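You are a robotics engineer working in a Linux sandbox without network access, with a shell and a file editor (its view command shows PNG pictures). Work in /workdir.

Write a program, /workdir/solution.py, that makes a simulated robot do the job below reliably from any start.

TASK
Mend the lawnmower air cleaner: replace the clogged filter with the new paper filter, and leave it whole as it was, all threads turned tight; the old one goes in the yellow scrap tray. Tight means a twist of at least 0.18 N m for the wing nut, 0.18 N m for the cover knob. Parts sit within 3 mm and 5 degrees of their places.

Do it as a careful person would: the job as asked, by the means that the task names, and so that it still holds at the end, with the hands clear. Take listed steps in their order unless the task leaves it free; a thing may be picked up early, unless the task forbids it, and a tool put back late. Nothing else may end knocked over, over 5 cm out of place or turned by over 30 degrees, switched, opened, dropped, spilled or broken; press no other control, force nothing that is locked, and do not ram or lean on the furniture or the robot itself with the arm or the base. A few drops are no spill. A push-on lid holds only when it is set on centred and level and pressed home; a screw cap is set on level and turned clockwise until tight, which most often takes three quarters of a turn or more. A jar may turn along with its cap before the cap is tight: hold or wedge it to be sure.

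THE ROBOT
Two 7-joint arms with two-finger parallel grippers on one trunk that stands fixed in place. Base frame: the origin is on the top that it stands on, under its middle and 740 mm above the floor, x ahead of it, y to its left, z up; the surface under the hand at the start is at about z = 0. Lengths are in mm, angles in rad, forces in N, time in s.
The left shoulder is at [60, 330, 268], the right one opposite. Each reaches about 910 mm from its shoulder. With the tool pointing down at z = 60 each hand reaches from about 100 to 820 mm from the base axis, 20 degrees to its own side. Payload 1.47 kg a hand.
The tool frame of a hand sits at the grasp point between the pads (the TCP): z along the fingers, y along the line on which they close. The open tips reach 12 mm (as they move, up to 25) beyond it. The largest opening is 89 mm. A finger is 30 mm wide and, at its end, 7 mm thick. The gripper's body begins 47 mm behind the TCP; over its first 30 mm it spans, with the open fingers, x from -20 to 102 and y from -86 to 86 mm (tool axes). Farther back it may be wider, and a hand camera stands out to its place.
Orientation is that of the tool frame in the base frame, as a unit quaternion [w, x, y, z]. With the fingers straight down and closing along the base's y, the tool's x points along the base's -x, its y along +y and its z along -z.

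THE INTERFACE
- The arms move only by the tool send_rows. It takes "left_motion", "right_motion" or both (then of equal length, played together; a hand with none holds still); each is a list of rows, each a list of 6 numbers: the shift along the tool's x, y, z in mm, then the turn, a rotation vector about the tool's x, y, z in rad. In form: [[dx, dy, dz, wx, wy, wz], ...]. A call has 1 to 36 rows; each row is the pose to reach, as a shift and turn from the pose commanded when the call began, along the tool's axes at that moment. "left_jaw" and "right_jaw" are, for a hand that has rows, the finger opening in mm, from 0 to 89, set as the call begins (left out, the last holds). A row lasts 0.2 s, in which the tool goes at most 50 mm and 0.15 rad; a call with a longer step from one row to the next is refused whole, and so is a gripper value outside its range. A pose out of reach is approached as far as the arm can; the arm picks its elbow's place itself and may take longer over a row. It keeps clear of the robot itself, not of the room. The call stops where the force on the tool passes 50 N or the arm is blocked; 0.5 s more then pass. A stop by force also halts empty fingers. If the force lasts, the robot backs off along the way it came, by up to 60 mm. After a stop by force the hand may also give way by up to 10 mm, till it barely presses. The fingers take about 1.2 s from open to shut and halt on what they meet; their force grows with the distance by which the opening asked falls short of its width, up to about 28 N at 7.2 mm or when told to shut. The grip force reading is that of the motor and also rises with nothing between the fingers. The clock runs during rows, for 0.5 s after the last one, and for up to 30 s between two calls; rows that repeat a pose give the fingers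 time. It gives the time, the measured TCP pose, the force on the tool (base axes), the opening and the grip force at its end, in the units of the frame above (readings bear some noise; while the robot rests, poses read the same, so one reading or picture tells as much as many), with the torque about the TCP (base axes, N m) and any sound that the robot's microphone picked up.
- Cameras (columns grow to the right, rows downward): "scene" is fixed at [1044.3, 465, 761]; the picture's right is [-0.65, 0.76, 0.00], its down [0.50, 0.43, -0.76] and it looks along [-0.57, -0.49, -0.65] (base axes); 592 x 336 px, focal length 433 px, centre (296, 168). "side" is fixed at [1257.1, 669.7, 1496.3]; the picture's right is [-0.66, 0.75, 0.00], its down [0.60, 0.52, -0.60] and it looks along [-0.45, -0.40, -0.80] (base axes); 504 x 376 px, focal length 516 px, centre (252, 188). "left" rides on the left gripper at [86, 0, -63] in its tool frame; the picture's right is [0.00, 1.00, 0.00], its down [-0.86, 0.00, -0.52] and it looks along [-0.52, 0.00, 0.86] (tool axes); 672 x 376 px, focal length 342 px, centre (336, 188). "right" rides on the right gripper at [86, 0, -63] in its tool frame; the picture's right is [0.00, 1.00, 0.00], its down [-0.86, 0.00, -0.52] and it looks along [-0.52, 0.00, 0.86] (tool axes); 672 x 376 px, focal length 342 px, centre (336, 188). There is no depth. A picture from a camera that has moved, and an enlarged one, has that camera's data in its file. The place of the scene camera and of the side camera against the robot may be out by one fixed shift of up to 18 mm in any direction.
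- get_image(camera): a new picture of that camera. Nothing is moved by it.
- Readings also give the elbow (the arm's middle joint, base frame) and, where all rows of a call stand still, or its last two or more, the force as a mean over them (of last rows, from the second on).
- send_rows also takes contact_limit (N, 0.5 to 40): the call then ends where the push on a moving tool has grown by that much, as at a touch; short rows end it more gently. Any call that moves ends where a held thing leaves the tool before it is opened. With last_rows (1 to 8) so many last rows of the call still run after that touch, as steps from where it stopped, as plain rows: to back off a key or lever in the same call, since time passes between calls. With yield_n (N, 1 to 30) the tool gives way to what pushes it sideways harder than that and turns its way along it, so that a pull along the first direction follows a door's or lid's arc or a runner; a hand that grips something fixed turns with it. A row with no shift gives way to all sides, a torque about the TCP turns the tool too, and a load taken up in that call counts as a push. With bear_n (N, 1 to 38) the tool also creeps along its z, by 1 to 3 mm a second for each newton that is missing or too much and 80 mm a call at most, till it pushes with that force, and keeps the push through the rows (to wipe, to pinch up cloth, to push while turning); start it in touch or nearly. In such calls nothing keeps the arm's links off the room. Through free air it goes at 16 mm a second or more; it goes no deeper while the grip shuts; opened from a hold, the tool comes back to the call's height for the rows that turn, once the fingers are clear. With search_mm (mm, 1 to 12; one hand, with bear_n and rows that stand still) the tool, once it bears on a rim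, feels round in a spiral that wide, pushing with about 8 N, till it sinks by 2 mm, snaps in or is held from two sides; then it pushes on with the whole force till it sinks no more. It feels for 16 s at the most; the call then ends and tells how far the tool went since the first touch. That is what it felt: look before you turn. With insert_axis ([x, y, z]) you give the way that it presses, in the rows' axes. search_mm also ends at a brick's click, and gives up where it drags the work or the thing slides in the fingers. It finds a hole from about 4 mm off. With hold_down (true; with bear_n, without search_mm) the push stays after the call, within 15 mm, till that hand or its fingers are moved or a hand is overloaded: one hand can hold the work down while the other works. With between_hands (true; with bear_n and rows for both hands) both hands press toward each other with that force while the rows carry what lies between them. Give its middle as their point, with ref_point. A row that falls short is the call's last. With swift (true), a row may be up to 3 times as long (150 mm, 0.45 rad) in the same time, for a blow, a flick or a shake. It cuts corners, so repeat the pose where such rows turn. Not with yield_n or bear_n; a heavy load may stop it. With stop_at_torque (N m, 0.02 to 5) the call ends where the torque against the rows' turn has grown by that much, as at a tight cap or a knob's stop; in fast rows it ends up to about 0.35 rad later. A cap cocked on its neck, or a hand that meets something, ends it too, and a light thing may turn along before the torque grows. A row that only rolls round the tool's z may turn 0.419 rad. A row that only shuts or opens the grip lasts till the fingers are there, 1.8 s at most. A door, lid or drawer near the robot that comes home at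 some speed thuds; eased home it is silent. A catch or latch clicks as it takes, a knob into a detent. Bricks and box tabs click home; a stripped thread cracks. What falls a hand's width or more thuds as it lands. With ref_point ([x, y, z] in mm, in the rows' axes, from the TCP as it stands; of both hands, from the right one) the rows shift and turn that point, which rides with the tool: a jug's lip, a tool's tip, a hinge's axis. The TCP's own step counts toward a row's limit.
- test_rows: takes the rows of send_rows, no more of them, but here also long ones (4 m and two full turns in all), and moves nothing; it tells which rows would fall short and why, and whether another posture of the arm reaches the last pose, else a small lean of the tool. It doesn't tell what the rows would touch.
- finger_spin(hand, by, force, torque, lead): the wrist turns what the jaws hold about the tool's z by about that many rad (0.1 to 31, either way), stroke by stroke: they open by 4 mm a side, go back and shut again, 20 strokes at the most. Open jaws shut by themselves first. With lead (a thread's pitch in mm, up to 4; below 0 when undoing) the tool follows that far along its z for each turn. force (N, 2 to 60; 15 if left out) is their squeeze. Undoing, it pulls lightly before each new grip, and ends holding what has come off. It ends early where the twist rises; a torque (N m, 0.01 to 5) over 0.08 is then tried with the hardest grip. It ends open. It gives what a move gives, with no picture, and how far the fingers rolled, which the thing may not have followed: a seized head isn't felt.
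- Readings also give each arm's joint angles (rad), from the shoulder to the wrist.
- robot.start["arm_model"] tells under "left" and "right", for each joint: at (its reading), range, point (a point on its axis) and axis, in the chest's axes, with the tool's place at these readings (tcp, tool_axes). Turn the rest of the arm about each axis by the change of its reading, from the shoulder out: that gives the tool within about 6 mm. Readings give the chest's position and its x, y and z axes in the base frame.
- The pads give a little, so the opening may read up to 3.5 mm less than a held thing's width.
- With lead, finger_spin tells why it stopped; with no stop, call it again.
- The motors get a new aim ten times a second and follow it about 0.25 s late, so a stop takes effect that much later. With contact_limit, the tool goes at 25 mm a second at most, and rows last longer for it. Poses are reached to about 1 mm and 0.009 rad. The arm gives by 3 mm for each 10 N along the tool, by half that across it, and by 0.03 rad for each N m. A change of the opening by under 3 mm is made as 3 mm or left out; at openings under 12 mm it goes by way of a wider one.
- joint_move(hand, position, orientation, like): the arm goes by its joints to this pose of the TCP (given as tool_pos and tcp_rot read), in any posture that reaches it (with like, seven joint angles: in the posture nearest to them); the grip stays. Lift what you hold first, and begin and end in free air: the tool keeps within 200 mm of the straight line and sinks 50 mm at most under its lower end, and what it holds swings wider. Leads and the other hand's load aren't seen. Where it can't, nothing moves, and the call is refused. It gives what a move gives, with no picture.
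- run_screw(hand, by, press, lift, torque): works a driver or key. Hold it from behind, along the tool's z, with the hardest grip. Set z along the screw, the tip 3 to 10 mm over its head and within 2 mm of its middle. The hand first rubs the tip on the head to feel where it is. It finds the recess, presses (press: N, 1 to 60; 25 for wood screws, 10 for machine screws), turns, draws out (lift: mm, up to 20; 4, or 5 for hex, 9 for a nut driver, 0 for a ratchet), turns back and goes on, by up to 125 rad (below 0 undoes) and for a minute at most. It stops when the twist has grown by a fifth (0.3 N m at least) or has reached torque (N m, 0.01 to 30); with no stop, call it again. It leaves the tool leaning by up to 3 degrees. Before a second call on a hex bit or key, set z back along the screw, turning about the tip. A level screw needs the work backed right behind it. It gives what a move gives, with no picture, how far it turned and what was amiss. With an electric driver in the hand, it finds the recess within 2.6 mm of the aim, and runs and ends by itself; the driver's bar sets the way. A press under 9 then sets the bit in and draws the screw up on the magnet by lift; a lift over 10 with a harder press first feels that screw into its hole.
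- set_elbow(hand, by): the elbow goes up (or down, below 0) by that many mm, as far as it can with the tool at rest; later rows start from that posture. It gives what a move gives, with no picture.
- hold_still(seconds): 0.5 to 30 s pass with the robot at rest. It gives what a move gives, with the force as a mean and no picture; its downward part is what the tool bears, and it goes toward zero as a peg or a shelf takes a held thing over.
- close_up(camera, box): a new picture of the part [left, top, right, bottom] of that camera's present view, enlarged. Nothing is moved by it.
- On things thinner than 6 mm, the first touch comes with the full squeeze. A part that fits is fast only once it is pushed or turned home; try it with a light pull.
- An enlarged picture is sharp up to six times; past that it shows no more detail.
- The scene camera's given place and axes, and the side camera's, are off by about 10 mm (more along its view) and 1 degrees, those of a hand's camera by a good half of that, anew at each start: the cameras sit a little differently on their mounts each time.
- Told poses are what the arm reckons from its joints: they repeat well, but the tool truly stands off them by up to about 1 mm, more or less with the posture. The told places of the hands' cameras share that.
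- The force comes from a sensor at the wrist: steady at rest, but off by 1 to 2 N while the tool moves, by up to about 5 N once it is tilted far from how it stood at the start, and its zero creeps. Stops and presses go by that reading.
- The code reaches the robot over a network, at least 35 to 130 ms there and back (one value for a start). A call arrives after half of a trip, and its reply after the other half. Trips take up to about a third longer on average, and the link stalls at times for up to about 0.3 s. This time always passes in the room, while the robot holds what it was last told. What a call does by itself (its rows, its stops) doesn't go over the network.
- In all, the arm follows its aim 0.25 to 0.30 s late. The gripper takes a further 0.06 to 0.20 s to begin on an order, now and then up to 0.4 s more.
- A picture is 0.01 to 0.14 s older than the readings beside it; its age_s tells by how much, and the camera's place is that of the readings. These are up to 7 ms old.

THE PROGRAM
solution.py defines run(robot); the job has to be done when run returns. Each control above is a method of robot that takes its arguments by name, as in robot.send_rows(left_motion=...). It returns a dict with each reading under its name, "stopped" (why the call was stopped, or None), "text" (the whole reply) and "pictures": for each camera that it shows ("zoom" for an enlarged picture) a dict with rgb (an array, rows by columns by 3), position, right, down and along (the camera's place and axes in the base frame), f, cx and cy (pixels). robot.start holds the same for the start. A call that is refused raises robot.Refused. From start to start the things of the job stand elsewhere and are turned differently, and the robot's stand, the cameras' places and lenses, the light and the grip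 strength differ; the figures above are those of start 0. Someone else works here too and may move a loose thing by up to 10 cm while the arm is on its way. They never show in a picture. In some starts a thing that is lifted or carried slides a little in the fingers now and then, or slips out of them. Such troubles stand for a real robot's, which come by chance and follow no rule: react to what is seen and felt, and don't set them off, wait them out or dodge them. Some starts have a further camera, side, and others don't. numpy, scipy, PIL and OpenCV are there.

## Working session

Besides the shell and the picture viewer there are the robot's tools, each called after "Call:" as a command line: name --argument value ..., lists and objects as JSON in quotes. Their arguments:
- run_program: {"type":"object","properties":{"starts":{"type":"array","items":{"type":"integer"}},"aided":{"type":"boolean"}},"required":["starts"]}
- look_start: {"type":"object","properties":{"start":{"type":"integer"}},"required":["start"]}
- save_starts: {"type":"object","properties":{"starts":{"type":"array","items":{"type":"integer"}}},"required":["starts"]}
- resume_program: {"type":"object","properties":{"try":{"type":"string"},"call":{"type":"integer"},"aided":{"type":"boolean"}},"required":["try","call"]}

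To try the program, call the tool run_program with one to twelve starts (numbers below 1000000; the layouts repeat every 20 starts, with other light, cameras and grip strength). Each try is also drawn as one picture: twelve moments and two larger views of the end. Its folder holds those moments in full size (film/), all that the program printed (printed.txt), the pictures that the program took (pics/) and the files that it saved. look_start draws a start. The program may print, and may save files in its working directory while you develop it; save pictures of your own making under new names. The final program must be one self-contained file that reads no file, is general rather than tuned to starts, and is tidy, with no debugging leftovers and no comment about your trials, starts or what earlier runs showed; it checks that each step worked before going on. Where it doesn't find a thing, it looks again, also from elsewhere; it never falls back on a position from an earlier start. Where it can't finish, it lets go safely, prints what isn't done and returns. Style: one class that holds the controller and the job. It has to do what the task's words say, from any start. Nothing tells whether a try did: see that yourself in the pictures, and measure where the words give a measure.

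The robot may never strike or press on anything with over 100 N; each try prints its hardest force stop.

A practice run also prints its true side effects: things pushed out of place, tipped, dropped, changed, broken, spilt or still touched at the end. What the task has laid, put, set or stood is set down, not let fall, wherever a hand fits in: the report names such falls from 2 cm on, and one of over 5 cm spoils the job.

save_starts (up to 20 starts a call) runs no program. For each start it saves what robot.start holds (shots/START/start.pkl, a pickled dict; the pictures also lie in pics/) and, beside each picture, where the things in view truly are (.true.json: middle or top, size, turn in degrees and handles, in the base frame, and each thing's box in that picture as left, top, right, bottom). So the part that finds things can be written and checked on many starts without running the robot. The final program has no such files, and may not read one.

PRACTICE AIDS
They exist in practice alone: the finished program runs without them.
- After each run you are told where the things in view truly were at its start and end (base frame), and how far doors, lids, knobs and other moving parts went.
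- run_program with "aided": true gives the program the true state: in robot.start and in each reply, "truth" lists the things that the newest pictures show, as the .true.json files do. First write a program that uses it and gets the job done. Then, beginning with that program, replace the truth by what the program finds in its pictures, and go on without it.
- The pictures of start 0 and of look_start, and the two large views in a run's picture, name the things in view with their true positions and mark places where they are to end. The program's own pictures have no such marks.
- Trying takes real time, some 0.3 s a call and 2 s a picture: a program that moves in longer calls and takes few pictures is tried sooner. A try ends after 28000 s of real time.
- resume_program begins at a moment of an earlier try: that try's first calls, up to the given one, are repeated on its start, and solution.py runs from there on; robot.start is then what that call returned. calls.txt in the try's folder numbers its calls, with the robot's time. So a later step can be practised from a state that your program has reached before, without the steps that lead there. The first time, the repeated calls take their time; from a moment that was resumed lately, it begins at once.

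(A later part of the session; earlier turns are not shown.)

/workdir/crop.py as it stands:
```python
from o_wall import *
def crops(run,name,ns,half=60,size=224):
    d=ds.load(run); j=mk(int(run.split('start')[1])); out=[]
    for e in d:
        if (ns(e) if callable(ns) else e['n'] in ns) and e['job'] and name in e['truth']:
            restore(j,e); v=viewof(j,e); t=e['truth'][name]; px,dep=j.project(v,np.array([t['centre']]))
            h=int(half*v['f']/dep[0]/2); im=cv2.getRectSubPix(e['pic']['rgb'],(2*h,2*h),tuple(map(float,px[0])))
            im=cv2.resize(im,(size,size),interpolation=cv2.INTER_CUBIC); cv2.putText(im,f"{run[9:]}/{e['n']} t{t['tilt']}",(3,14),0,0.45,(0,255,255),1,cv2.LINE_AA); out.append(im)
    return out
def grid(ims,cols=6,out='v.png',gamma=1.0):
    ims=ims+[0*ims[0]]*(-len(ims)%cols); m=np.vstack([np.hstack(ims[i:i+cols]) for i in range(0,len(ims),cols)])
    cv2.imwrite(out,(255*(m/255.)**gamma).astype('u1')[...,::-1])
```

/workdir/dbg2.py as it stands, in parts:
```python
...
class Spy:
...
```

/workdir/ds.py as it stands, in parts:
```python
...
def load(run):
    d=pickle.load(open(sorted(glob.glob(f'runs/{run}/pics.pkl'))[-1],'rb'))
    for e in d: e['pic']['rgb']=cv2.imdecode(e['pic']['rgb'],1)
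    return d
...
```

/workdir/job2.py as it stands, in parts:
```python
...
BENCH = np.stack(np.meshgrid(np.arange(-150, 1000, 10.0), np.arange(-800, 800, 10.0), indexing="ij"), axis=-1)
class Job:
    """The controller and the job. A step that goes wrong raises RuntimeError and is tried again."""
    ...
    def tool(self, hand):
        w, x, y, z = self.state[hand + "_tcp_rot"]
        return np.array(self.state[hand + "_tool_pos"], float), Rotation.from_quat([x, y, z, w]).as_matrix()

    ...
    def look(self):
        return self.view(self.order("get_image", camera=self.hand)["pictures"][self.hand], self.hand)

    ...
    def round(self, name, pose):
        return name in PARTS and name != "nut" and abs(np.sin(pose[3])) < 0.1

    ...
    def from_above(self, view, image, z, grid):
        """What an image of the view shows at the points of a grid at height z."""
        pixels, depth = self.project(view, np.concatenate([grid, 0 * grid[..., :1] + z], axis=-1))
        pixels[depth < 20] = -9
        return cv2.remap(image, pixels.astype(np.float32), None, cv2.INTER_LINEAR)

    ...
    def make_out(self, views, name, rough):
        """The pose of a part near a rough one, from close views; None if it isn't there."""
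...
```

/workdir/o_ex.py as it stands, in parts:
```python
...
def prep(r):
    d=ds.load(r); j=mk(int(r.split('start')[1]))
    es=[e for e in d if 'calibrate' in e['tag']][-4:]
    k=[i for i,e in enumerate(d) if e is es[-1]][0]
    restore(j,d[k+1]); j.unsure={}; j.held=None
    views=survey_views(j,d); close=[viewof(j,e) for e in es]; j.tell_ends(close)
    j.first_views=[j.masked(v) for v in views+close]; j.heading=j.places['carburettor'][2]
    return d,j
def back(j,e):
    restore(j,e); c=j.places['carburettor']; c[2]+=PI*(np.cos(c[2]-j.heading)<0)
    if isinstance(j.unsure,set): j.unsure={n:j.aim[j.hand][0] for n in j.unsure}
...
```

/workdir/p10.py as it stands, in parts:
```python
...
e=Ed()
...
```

```bash
cd /workdir && cat > mkres.py <<'EOF'
# mkres.py RUN N : dump the job's state at picture call N to res.pkl (for resume experiments)
from o_ex import *
run,n=sys.argv[1],int(sys.argv[2]); d,j=prep(run); e=[e for e in d if e['n']==n][-1]; back(j,e)
fv=[dict(v,rgb=v['rgb'].astype('u1'),maps={k:m for k,m in v['maps'].items() if k in('red','grey','black','wood')}) for v in j.first_views]
S={k:getattr(j,k) for k in ('mount','main','hand','stack','places','unsure','held','grip','aim','wall')}
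S.update(first_views=fv,wood=sum(j.from_above(v,v['maps']['wood'],0,BENCH) for v in fv))
start={k:v for k,v in j.robot.start.items() if k not in('pictures','truth')}; start.update(e['state'])
pickle.dump((start,S,e['truth']),open('res.pkl','wb')); print(e['tag'],j.unsure,{k:np.round(p,1) for k,p in j.places.items()})
EOF
cat > res.py <<'EOF'

def resumed(robot,cls):
    start,S,truth=pickle.load(open('/workdir/res.pkl','rb'))
    class R:
        Refused=robot.Refused
        def __getattr__(s,k): return getattr(robot,k)
    r=R(); r.start={**start,**robot.start,'pictures':{}}
    spy=Spy(r); spy.truth.update(truth); job=cls(spy); spy.job=job
    for k,v in S.items(): setattr(job,k,v)
    return spy,job
def guarded(spy,job,f):
    t0=time.process_time()
    try: f()
    except Exception as e: print('CRASH',spy.n,repr(e)[:200],[(x.name,x.lineno) for x in traceback.extract_tb(e.__traceback__)][-4:])
    print('calls',spy.n,'sim',spy.t,'cpu',round(time.process_time()-t0)); pickle.dump(spy.pics,open('pics.pkl','wb'))
EOF
python mkres.py 034_start1 528
cat > x5.py <<'EOF'

class X(Harness):
    want=None
    def pinches(s,name,pose,wanted):
        for o in Job.pinches(s,name,pose,wanted):
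            cost,p,R,width,true,foot,axes=o
            pinch=foot+axes[:,2]*8; edge=(R.T@(pinch-p))[0]; lean=np.arcsin(-R[2,0]*-1); a=R.T@axes[:,2]
            if s.want is None: yield o
            elif width==34 and a[0]>0 and abs(R[2,0]-s.want[0])<0.05 and abs(edge-s.want[1])<2: yield o
    def set_down(s,spots):
        t=s.robot.truth['nut']; p,R=s.tool(s.hand); print('  held',np.round(R.T@(t['centre']-p)),t['tilt'],end=' ')
        Job.set_down(s,spots); print('lean',round(float(np.arccos(-s.aim[s.hand][1][2,2])),2),end=' ')
def run(robot):
    spy,j=resumed(robot,X)
    def f():
        pose=j.places['nut']=j.make_out([j.look()],'nut',j.places['nut']); print(pose)
        t=spy.truth['nut']; pose=np.array([*t['centre'][:2],np.radians(t['yaw']-90),2.29,0])
        for o in Job.pinches(j,'nut',pose,0.0):
            cost,p,R,width,true,foot,axes=o
            if width==34: print(round(cost,1),'xup',np.round(R[2,0],2),'inhand',np.round(R.T@(foot+axes[:,2]*8-p)),'axis',np.round(R.T@axes[:,2],2))
    guarded(spy,j,f)
EOF
python - <<'EOF'
from o_ex import *
j=mk(1); pose=np.array([480,60,0.6,2.29,0])
for o in j.pinches('nut',pose,0.0):
    cost,p,R,width,true,foot,axes=o; a=R.T@axes[:,2]
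    if width==34: print(round(cost,1),'xup',np.round(R[2,0],2),'inhand',np.round(R.T@(foot+axes[:,2]*8-p)),'axis',np.round(a,2),round(np.degrees(np.arctan2(a[0],-a[2]))), 'pinch z',round((foot+axes[:,2]*8)[2],1))
EOF
```

```text
examine/examine/look_around/look {'nut': array([470.  , -90.24, 240.4 ])} {'leaflet': array([698.1, 135.3,  -1.5,   0. ,   0. ]), 'carburettor': array([356.5,  61.2,   4.8,   0. ,   0. ]), 'tray': array([459.2, 270.9,   1.6,   0. ,   0. ]), 'new filter': array([ 386. , -177.1,    0. ,    0. ,    0. ]), 'knob': array([199.6,  80.6,  -0. ,   0. ,   0. ]), 'cover': array([199.5, -70.5,  -0.5,   0. ,   0. ]), 'nut': array([481.3,  66.6,   0.6,   0. ,   0. ])}
14.0 xup -0.0 inhand [ 0.  0. 20.] axis [-0.75 -0.    0.66] -131 pinch z 5.5
15.5 xup -0.0 inhand [10. -0. 20.] axis [-0.75 -0.    0.66] -131 pinch z 5.5
15.5 xup -0.0 inhand [-10.   0.  20.] axis [-0.75 -0.    0.66] -131 pinch z 5.5
14.4 xup 0.3 inhand [-10.   0.  21.] axis [-0.91 -0.    0.41] -114 pinch z 5.5
17.4 xup -0.3 inhand [10. -0. 21.] axis [-0.52 -0.    0.85] -148 pinch z 5.5
11.8 xup -0.0 inhand [ 0.  0. 20.] axis [0.75 0.   0.66] 131 pinch z 5.5
13.3 xup -0.0 inhand [10. -0. 20.] axis [0.75 0.   0.66] 131 pinch z 5.5
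13.3 xup -0.0 inhand [-10.   0.  20.] axis [0.75 0.   0.66] 131 pinch z 5.5
15.2 xup 0.3 inhand [-10.   0.  21.] axis [0.52 0.   0.85] 148 pinch z 5.5
12.2 xup -0.3 inhand [10.  0. 21.] axis [0.91 0.   0.41] 114 pinch z 5.5
```

```bash
cd /workdir && ls && wc -l job2.py && sed -n 1,330p job2.py
```

```text
a.txt
b.txt
base_exp.py
c1.py
c2.py
c3.py
cal_016_start0.pkl
cal_017_start0.pkl
cal_017_start11.pkl
cal_017_start13.pkl
cal_017_start14.pkl
cal_017_start15.pkl
cal_017_start17.pkl
cal_017_start4.pkl
cal_017_start6.pkl
cal_017_start8.pkl
cal_017_start9.pkl
crop.py
dbg0.py
dbg1.py
dbg2.py
ds.py
e1.py
e10.py
e2.py
e3.py
e4.py
e5.py
e6.py
e7.py
e8.py
e9.py
ed.py
har.py
job0.py
job1.py
job2.py
job2_a.py
job2_b.py
job2_c.py
job2_d.py
job2_e.py
job2_f.py
job2_g.py
job2_h.py
m_left0.png
m_left1.png
m_right0.png
m_right1.png
m_scene0.png
m_scene1.png
mkres.py
mont.py
mounts.pkl
o_carb.py
o_end.py
o_ex.py
o_gr.py
o_grasp.py
o_knobstud.py
o_loc.py
o_nov.py
o_nutstud.py
o_nutstud2.py
o_scores.py
o_see.py
o_sight.py
o_stud.py
o_sur.py
o_sv.py
o_t.py
o_tq.py
o_wall.py
ortho.py
p1.py
p10.py
p11.py
p12.py
p13.py
p2.py
p3.py
p4.py
p5.py
p6.py
p7.py
p8.py
p9.py
pics
res.pkl
res.py
runs
see.py
shots
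solution.py
start0
survey.py
t_bun.py
t_cal.py
t_col.py
t_loc.py
t_mast.py
t_ov.py
t_sur.py
tr.sh
v.png
v1.png
x1.py
x2.py
x3.py
x4.py
x5.py
1290 job2.py
"""Replace the filter of a lawnmower air cleaner.

Lengths are in mm and angles in rad. A thing's pose is (x, y, heading, tip, floor): where its middle
is, how it is turned, how far its axis is tipped from upright, and the height that it rests on.
A hand's roll is its turn about the tool's axis, counted from "camera pointing away from the shoulder".
"""
import contextlib
import itertools

import cv2
import numpy as np
from scipy.optimize import minimize
from scipy.spatial.transform import Rotation

PI = np.pi
UP = np.array([0.0, 0.0, 1.0])
DOWN = np.diag([1.0, -1.0, -1.0])
HANDS = ("left", "right")
OTHER = {"left": "right", "right": "left"}


def wrap(angle):
    return (angle + PI) % (2 * PI) - PI


def turn(heading, tip=0.0):
    """Rotation by tip about y, then by heading about z."""
    c, s, ct, st = np.cos(heading), np.sin(heading), np.cos(tip), np.sin(tip)
    return np.array([[c * ct, -s, c * st], [s * ct, c, s * st], [-st, 0, ct]])


def at(xy, z):
    return np.array([xy[0], xy[1], z], float)


def lathe(*rings):
    """Points on a solid of revolution, from (radius, height) pairs."""
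    a = np.linspace(0, 2 * PI, 32, endpoint=False)
    return np.concatenate([np.column_stack([r * np.cos(a), r * np.sin(a), 0 * a + z]) for r, z in rings])


def block(xs, ys, zs):
    return np.array([(x, y, z) for x in xs for y in ys for z in zs], float)


# seat: height of its foot on the carburettor; rest: how high over the seat it stops when merely put on the stud;
# width: where it is gripped for fitting; pitch: of its thread; tips: how far its axis can be from upright once it has fallen.
PARTS = {
    "old filter": dict(radius=28, height=52, seat=78, rest=0, width=56, opening=74, tips=[PI / 2]),
    "new filter": dict(radius=28, height=52, seat=78, rest=0, width=56, opening=78, tips=[PI / 2]),
    "nut": dict(radius=17, height=14, seat=130, rest=7.5, width=15.6, opening=46, pitch=1.25, tips=[PI / 2, -PI / 2, 2.29, PI]),
    "cover": dict(radius=38.5, height=82, seat=72, rest=0, width=47.6, opening=68, tips=[PI / 2, PI]),
    "knob": dict(radius=17, height=19, seat=154, rest=4.6, width=33.5, opening=48, pitch=1.0, tips=[PI / 2]),
}
# Ways to grip a part, the one for fitting it first: the jaws' directions, how high on it they pinch, and its width there.
RING, ENDS = lathe((1, 0)), np.array([UP, -UP])
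GRIPS = {
    "old filter": [(RING, 45, 56), (ENDS, 26, 52)],
    "new filter": [(RING, 41, 56), (ENDS, 26, 52)],
    "nut": [(RING[::16], 7, 15.6), (RING[8::16], 8, 34), (ENDS, 7, 14), (RING[2::4], 7, 32)],
    "cover": [(RING, 76, 47.6), (RING[::2], 20, 76.5), (RING[::2], 45, 76.5)],
    "knob": [(RING, 9.5, 33.5), (ENDS, 9.5, 19)],
}
STUD_TOP = 168
FINGER = 24  # from the TCP to the fingertips
CLEAR = 2.3  # how far the fingertips stay above what a low part stands on
TIGHT = 0.32  # N m, well over the least that is asked
PLAIN_POSTURE = [0.5, -0.3, 0.0, 2.1, 0.0, 1.4, 0.0]  # joint angles: elbow up, fingers down

# What things look like: a colour, and convex pieces with how much of that colour each shows.
FILTER = [(1, lathe((28, 0), (28, 5))), (0, lathe((27, 5), (27, 46.2))), (1, lathe((28, 46.2), (28, 52))),
          (1, lathe((28, 52))), (0, lathe((4.4, 52.1))), (0, lathe((4.4, -0.1)))]
SHAPES = {
    "old filter": ("red", FILTER),
    "new filter": ("red", FILTER),
    "nut": ("grey", [(0.6, lathe((8.1, 0), (8.1, 6.7))), (1, lathe((8.1, 6.7))), (0.3, lathe((4.2, 6.8))),
                     *[(value, block((-1.7, 1.7), (7 * s, 16.4 * s), zs))
                       for s in (-1, 1) for value, zs in ((0.6, (3, 12)), (1, (11.5, 12.6)))]]),
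    "cover": ("red", [(1, lathe((38.1, 0), (38.1, 59), (35.3, 62.8))), (1, lathe((35.3, 62.8))),
                      (1, lathe((24.1, 62.8), (24.1, 80), (23.1, 82))), (1, lathe((23.1, 82))),
                      (0, lathe((3.4, 82.1))), (0, lathe((35.5, -0.1)))]),
    "knob": ("black", [(1, lathe((16.6, 0), (16.6, 16.7))), (1, lathe((16.6, 16.7), (3, 19)))]),
    "carburettor": ("green", [(1, block((-95, 95), (-69.5, 69.5), (0, 9.6))), (0, lathe((41, 70), (41, 76)))]),
    "stud": ("grey", [(0.6, lathe((r, low), (r, high)))
                      for r, low, high in ((4, 0, 48), (4, 52, 60), (2.5, 60, 76), (2.5, 76, 90))]),
    "tray": ("yellow", [(1, np.vstack([block((-70, 70), (-50, 50), [0]), block((-75, 75), (-55, 55), [35])]))]),
    "leaflet": ("white", [(1, np.vstack([block(np.linspace(-210, 210, 9), [141 * s - 96], [265 * s])
                                         for s in np.linspace(0, 1, 7)]))]),
}
CORNERS = {name: np.vstack([points for _, points in pieces]) for name, (_, pieces) in SHAPES.items()}
CORNERS["nut"] = np.vstack([CORNERS["nut"], block((-2, 2), (-17, 17), [14])])
SIZES = {name: np.ptp(points, axis=0).max() for name, points in CORNERS.items()}
MAST = [lathe((50, 0), (50, 90)), block((-115, 68), (-35, 35), (85, 105)), lathe(*[(22, z) for z in range(100, 700, 60)])]
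BENCH = np.stack(np.meshgrid(np.arange(-150, 1000, 10.0), np.arange(-800, 800, 10.0), indexing="ij"), axis=-1)


class Job:
    """The controller and the job. A step that goes wrong raises RuntimeError and is tried again."""

    def __init__(self, robot):
        self.robot = robot
        self.state = dict(robot.start)
        chest = np.array(robot.start["chest position"])
        self.shoulder = {hand: chest + robot.start["arm_model"][hand]["point"][1] for hand in HANDS}
        self.aim = {hand: self.tool(hand) for hand in HANDS}  # the poses last commanded
        self.mount = {hand: np.zeros(6) for hand in HANDS}  # each camera's shift and turn from its told place
        self.main = self.hand = "right"  # the hand that works on the stud, and the hand in use
        self.stack = ["old filter", "nut", "cover", "knob"]  # what is on the stud, from below
        self.places = {}  # poses of the other things
        self.unsure = {}  # parts that may have fallen or been pushed, and where they were then
        self.held = None
        self.width = 0.0  # the opening at which it is held
        self.grip = None  # the held part's foot and axes in the tool frame
        self.true_grip = False  # whether it is held as was meant, and not just somehow
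        self.released = {}  # the tool's orientation when each part was set down
        self.missed = []  # tool poses from which a part could not be seen, gripped or set down
        self.first_views = []  # the bench before any part was moved
        self.wood = np.zeros(BENCH.shape[:2])  # evidence that the bench is bare
        self.wall = np.zeros(2), 1000.0  # its normal and its distance from the origin

    # ---- Arm geometry

    def tool(self, hand):
        w, x, y, z = self.state[hand + "_tcp_rot"]
        return np.array(self.state[hand + "_tool_pos"], float), Rotation.from_quat([x, y, z, w]).as_matrix()

    def azimuth(self, hand, p):
        return np.arctan2(p[..., 1] - self.shoulder[hand][1], p[..., 0] - self.shoulder[hand][0])

    def radius(self, hand, p):
        return np.linalg.norm(p[..., :2] - self.shoulder[hand][:2], axis=-1)

    def axes(self, hand, p, roll, z=-UP):
        x = turn(self.azimuth(hand, p - 200 * z) - roll)[:, 0]
        x = x - x @ z / (1 - z[2]) * (z - UP)
        return np.column_stack([x, np.cross(z, x), z])

    def roll(self, hand, p, R):
        x, z = R[..., 0], R[..., 2]
        level = x + x[..., 2:] / (1 - z[..., 2:]) * z
        return wrap(self.azimuth(hand, p - 200 * z) - np.arctan2(level[..., 1], level[..., 0]))

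    def stretch(self, hand, p, z=-UP):
        """Distance from shoulder to wrist, which can be 649 at the most."""
        out = p - 247 * z - self.shoulder[hand]
        along = (out * z).sum(axis=-1)
        return np.hypot(np.sqrt(np.maximum((out ** 2).sum(axis=-1) - along ** 2, 0)) - 76, along)

    def tilt_for(self, hand, p):
        """The least outward tilt with which the hand reaches p, or None."""
        for tilt in (0, 0.15, 0.3, 0.45, 0.6):
            if self.radius(hand, p) > 200 and self.stretch(hand, p, turn(self.azimuth(hand, p), -tilt) @ -UP) < 630:
                return tilt
        return None

    # ---- Free space

    def wall_gap(self, p):
        return self.wall[1] - p[..., :2] @ self.wall[0]

    def columns(self, but=None):
        """Obstacles as upright columns (x, y, radius, bottom, top)."""
        columns = [(0, 0, 48, 0, 90), (30, 0, 42, 85, 105), (-70, 0, 42, 0, 125), (0, 0, 20, 0, 900)]
        for hand in HANDS:
            columns += [(*self.shoulder[hand][:2], *size) for size in ((64, 0, 14), (56, 0, 900), (95, 170, 380))]
        for name, pose in self.places.items():
            if name == "leaflet":
                local = [(u, v, 14, 0, min(265, (v + 100) * 1.9))
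                         for u in np.linspace(-200, 200, 17) for v in (-86, -66, -46, -20, 10, 45, 85)]
            elif name == "tray":
                local = [(u, v, 4, 0, 35) for u in np.linspace(-72, 72, 11) for v in np.linspace(-52, 52, 8)
                         if abs(u) > 70 or abs(v) > 50] + [(u, 0, 50, 0, 4) for u in (-22, 22)]
            elif name == "carburettor":
                local = [(u, v, 25, 0, 9) for u in (-72, -24, 24, 72) for v in (-47, 0, 47)]
                local += [(60, 0, 32, 0, 76), (14, 0, 34, 0, 76), (0, 0, 42, 60, 76), (0, 0, 8, 0, STUD_TOP)]
                local += [(0, 0, PARTS[n]["radius"], 72, PARTS[n]["seat"] + PARTS[n]["height"]) for n in self.stack if n != but]
            else:
                points = np.vstack(self.solids(name, pose))
                local = [(0, 0, np.linalg.norm(points[:, :2] - pose[:2], axis=1).max(), 0, points[:, 2].max())] * (name != but)
            columns += [(*(pose[:2] + turn(pose[2])[:2, :2] @ (u, v)), *size) for u, v, *size in local]
        return np.array(columns, float)

    def balls(self, opening, carried=False):
        """The hand, and what it carries, as balls (x, y, z, radius) in the tool frame."""
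        gap, tip = opening / 2, 25 - 13 * (opening / 89) ** 3
        balls = [(0, 0, -125, 45), (0, 0, -185, 48), (0, 0, -247, 60), (86, 0, -66, 20), (55, 0, -85, 18), (-50, 0, -100, 27)]
        for s in (-1, 1):
            balls += [(x, s * (gap + 3), tip - 6, 6) for x in (-9, 0, 9)] + [(x, s * (gap + 6), -3, 9) for x in (-7, 7)]
            balls += [(0, s * (gap + 11), -24, 16), (0, s * (gap + 21), -55, 20), (0, s * 25, -80, 32)]
        if carried:
            (foot, axes), r, h = self.grip, PARTS[self.held]["radius"], PARTS[self.held]["height"]
            points = np.vstack([lathe((0.6 * r, z))[::4] for z in (0.3 * r, h - 0.3 * r)] + [[0, 0, 0.3 * r]])
            balls += [(*point, 0.45 * r) for point in foot + points @ axes.T]
        return np.array(balls, float)

    def gaps(self, P, R, balls, columns):
        """For each tool pose and ball: its centre, and its distance from the nearest column."""
        centres = P[:, None] + np.einsum("nij,bj->nbi", R, balls[:, :3])
        x, y, z = centres.astype(np.float32).transpose(2, 0, 1)[..., None]
        cx, cy, r, bottom, top = columns.astype(np.float32).T
        across, above = np.hypot(x - cx, y - cy) - r, np.maximum(z - top, bottom - z)
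        gap = np.hypot(np.maximum(across, 0), np.maximum(above, 0)) + np.minimum(np.maximum(across, above), 0)
        return centres, gap.min(axis=2) - balls[:, 3]

    def strain(self, hand, P, R, opening, but=None):
        """A cost for each tool pose: near 0 if it is roomy and easy to reach, over 20 if it won't do."""
        balls = self.balls(opening)
        centres, gap = self.gaps(P, R, balls, self.columns(but))
        gap = np.minimum(gap, np.minimum(self.wall_gap(centres) + 10, 800 - abs(centres[..., 1])) - balls[:, 3])
        gap = np.where(balls[:, 2] < -40, np.minimum(gap, centres[..., 2] - balls[:, 3]) - 5, gap)
        cost = (2 * np.exp(-np.maximum(gap, -40) / 4) + 0.1 * np.exp(-np.maximum(gap, 0) / 30)).sum(axis=1)
        z, roll = R[..., 2], self.roll(hand, P, R)
        lean = np.arccos(np.clip(-z[:, 2], -1, 1))
        cost += lean + 100 * np.maximum(0, abs(roll) - 2.3 + 0.5 * np.minimum(lean, 0.6))
        cost += np.maximum(0, np.maximum(self.stretch(hand, P, z), self.stretch(hand, P - 50 * z, z)) - 632)
        cost += 0.5 * np.maximum(0, 200 - self.radius(hand, P - 247 * z))
        outward = (self.radius(hand, P) - self.radius(hand, P - 100 * z)) / 100
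        cost += 4 * np.maximum(0, outward - 0.35) * (self.radius(hand, P) < 680)  # the wrist may flip over
        cost += 0.3 * np.maximum(0, 230 - self.radius(OTHER[hand], P - 247 * z))
        cost += 0.3 * np.maximum(0, 160 - self.radius(OTHER[hand], P + 86 * R[..., 0] - 63 * z))
        for p, S in self.missed:
            cost += 6 * (np.linalg.norm(P - p, axis=1) < 40) * (np.einsum("nij,ij->n", R, S) > 2.9)
        return cost + 0.03 * abs(roll - self.roll(hand, *self.aim[hand]))

    def free_spots(self, name, hands):
        """A few (cost, place) pairs on the bare bench where these hands can set the part down."""
        grid, columns = BENCH.reshape(-1, 2), self.columns(name)
        room = np.linalg.norm(grid[:, None] - columns[:, :2], axis=2) - columns[:, 2] - 35 * (columns[:, 4] > 70)
        bare = 10 * cv2.distanceTransform((self.wood > 0.2).astype(np.uint8), cv2.DIST_L2, 5).ravel()
        room = np.minimum.reduce([room.min(axis=1), bare + 10, self.wall_gap(grid) - 120]) - PARTS[name]["radius"]
        cost = np.linalg.norm(grid - self.places["carburettor"][:2], axis=1) + 6 * np.maximum(0, 60 - room) + 30 * np.maximum(0, 25 - room)
        cost += 8 * np.maximum(0, 170 - grid[:, 0]) + 3 * np.maximum(0, abs(grid[:, 1]) - 330)
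        for hand in hands:
            r = self.radius(hand, grid)
            cost += 5 * np.maximum(0, np.maximum(280 - r, r - 590))
            cost += 5 * np.maximum(0, 260 - self.radius(OTHER[hand], grid))
        spots = []
        for _ in range(6):
            best = np.argmin(cost)
            spots.append((cost[best] / 150, at(grid[best], 0)))
            cost[np.linalg.norm(grid - grid[best], axis=1) < 70] = np.inf
        return [(cost - spots[0][0], spot) for cost, spot in spots]

    # ---- Moving

    def order(self, control, **arguments):
        reply = getattr(self.robot, control)(**arguments)
        self.state.update(reply)
        return reply

    def rows(self, poses):
        (p0, R0), rows = self.aim[self.hand], [np.zeros(6)]
        for p, R in poses:
            swing = Rotation.from_matrix(R0.T @ R).as_rotvec()
            if np.linalg.norm(swing - rows[-1][3:]) > PI:  # past half a turn: go on the same way round
                swing *= 1 - 2 * PI / np.linalg.norm(swing)
            rows.append(np.append(R0.T @ (p - p0), swing))
        return {self.hand + "_motion": np.round(rows[1:], 5).tolist()}

    def play(self, poses, jaw=None, **limits):
        """Take the hand in use through these poses; returns why it stopped short, or None."""
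        steps = []
        for (p, R), (q, S) in zip([self.aim[self.hand]] + poses, poses):
            swing, shift = Rotation.from_matrix(R.T @ S).as_rotvec(), np.linalg.norm(q - p)
            only_rolls = shift < 0.95 and np.linalg.norm(swing[:2]) < 0.03
            n = int(max(shift / 49, np.linalg.norm(swing) / (0.41 if only_rolls else 0.148))) + 1
            steps += [(p + (q - p) * i / n, R @ Rotation.from_rotvec(swing * i / n).as_matrix()) for i in range(1, n + 1)]
        if jaw is not None:
            limits[self.hand + "_jaw"] = float(jaw)
        for i in range(0, len(steps), 36):
            reply = self.order("send_rows", **self.rows(steps[i:i + 36]), **limits)
            p, R = steps[i:i + 36][-1]
            self.aim[self.hand] = at(p, self.tool(self.hand)[0][2]) if "bear_n" in limits else p, R
            if reply["stopped"] or "out of reach" in reply["text"]:
                self.aim[self.hand] = self.tool(self.hand)
                if "left the tool" in reply["text"]:
                    raise RuntimeError(f"the {self.held} slipped out of the fingers")
                return reply["stopped"] or "a pose was out of reach"
        return None

    def route(self, way, R, step):
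        """Poses through the points of a way, turning to R on its longest level leg and keeping within reach."""
        hand = self.hand
        start, R0 = self.aim[hand]
        ends = np.array([[self.roll(hand, start, R0), *R0[:, 2]], [self.roll(hand, way[-1], R), *R[:, 2]]])
        farthest = max(638, self.stretch(hand, start, R0[:, 2]) + 1, self.stretch(hand, way[-1], R[:, 2]) + 1)
        spans = [np.linalg.norm((b - a)[:2]) for a, b in zip([start] + way, way)]
        turning = int(np.argmax(spans)) if max(spans) > 5 else (len(way) - 1) // 2
        t, poses = np.linspace(0, 1, 100), []
        for leg, end in enumerate(way):
            line = start + np.outer(t, end - start)
            attitude = ends[0] + np.outer(np.clip(t + leg - turning, 0, 1), ends[1] - ends[0])
            roll, z = attitude[:, 0], attitude[:, 1:] / np.linalg.norm(attitude[:, 1:], axis=1)[:, None]
            for centre, keep in ((np.zeros(2), 190), (self.shoulder[OTHER[hand]][:2], 290), (self.shoulder[hand][:2], 300)):
                out = line[:, :2] - centre
                r = np.linalg.norm(out, axis=1)
                line[:, :2] += out * np.maximum(0, np.minimum(r[0] + t * (r[-1] - r[0]), keep) / r - 1)[:, None]
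            for _ in range(3):
                line[:, :2] -= out / r[:, None] * np.maximum(0, self.stretch(hand, line, z) - farthest)[:, None]
            swing = np.hypot(np.diff(np.unwrap(self.azimuth(hand, line - 200 * z)) - roll), np.linalg.norm(np.diff(z, axis=0), axis=1))
            limit = 0.38 if np.linalg.norm(end - start) < 2 and z[:, 2].max() < -0.9998 else 0.135
            rows = np.append(0, np.cumsum(np.maximum(np.linalg.norm(np.diff(line, axis=0), axis=1) / step, swing / limit) + 1e-9))
            n = int(np.ceil(rows[-1]))
            for done in np.append(np.arange(0.5, n), n) / n if n > 1 else [1]:
                v = np.array([np.interp(done * rows[-1], rows, c) for c in np.column_stack([line, roll, z]).T])
                poses.append((v[:3], self.axes(hand, v[:3], v[3], v[4:] / np.linalg.norm(v[4:]))))
            start = end
        return poses

    def travel(self, way, R=None, jaw=None, step=None):
        hand = self.hand
        poses = self.route(way, self.aim[hand][1] if R is None else R, step or (25 if self.held else 45))
        at_a_time = 8 if self.wall_gap(self.shoulder[hand]) < 450 else len(poses)
        for i in range(0, len(poses), at_a_time):
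            self.mind_elbow()
            stop = self.play(poses[i:i + at_a_time], jaw)
            if stop:
                if "out of reach" in stop:
                    self.go_home()
                raise RuntimeError(stop)
        (p, R), (q, S) = self.aim[hand], self.tool(hand)
        self.aim[hand] = p + 0.4 * (q - p), Rotation.from_rotvec(0.4 * Rotation.from_matrix(S @ R.T).as_rotvec()).as_matrix() @ R

    def mind_elbow(self):
        """Swing the elbow away from the wall when it has drifted near it."""
        hand, shoulder = self.hand, self.shoulder[self.hand]
        p, R = self.aim[hand]
        side = turn(self.azimuth(hand, p))[:, 1]
        side = side * np.sign(self.wall_gap(shoulder + side) - self.wall_gap(shoulder))
        wrist = p - 247 * R[:, 2] - shoulder
```

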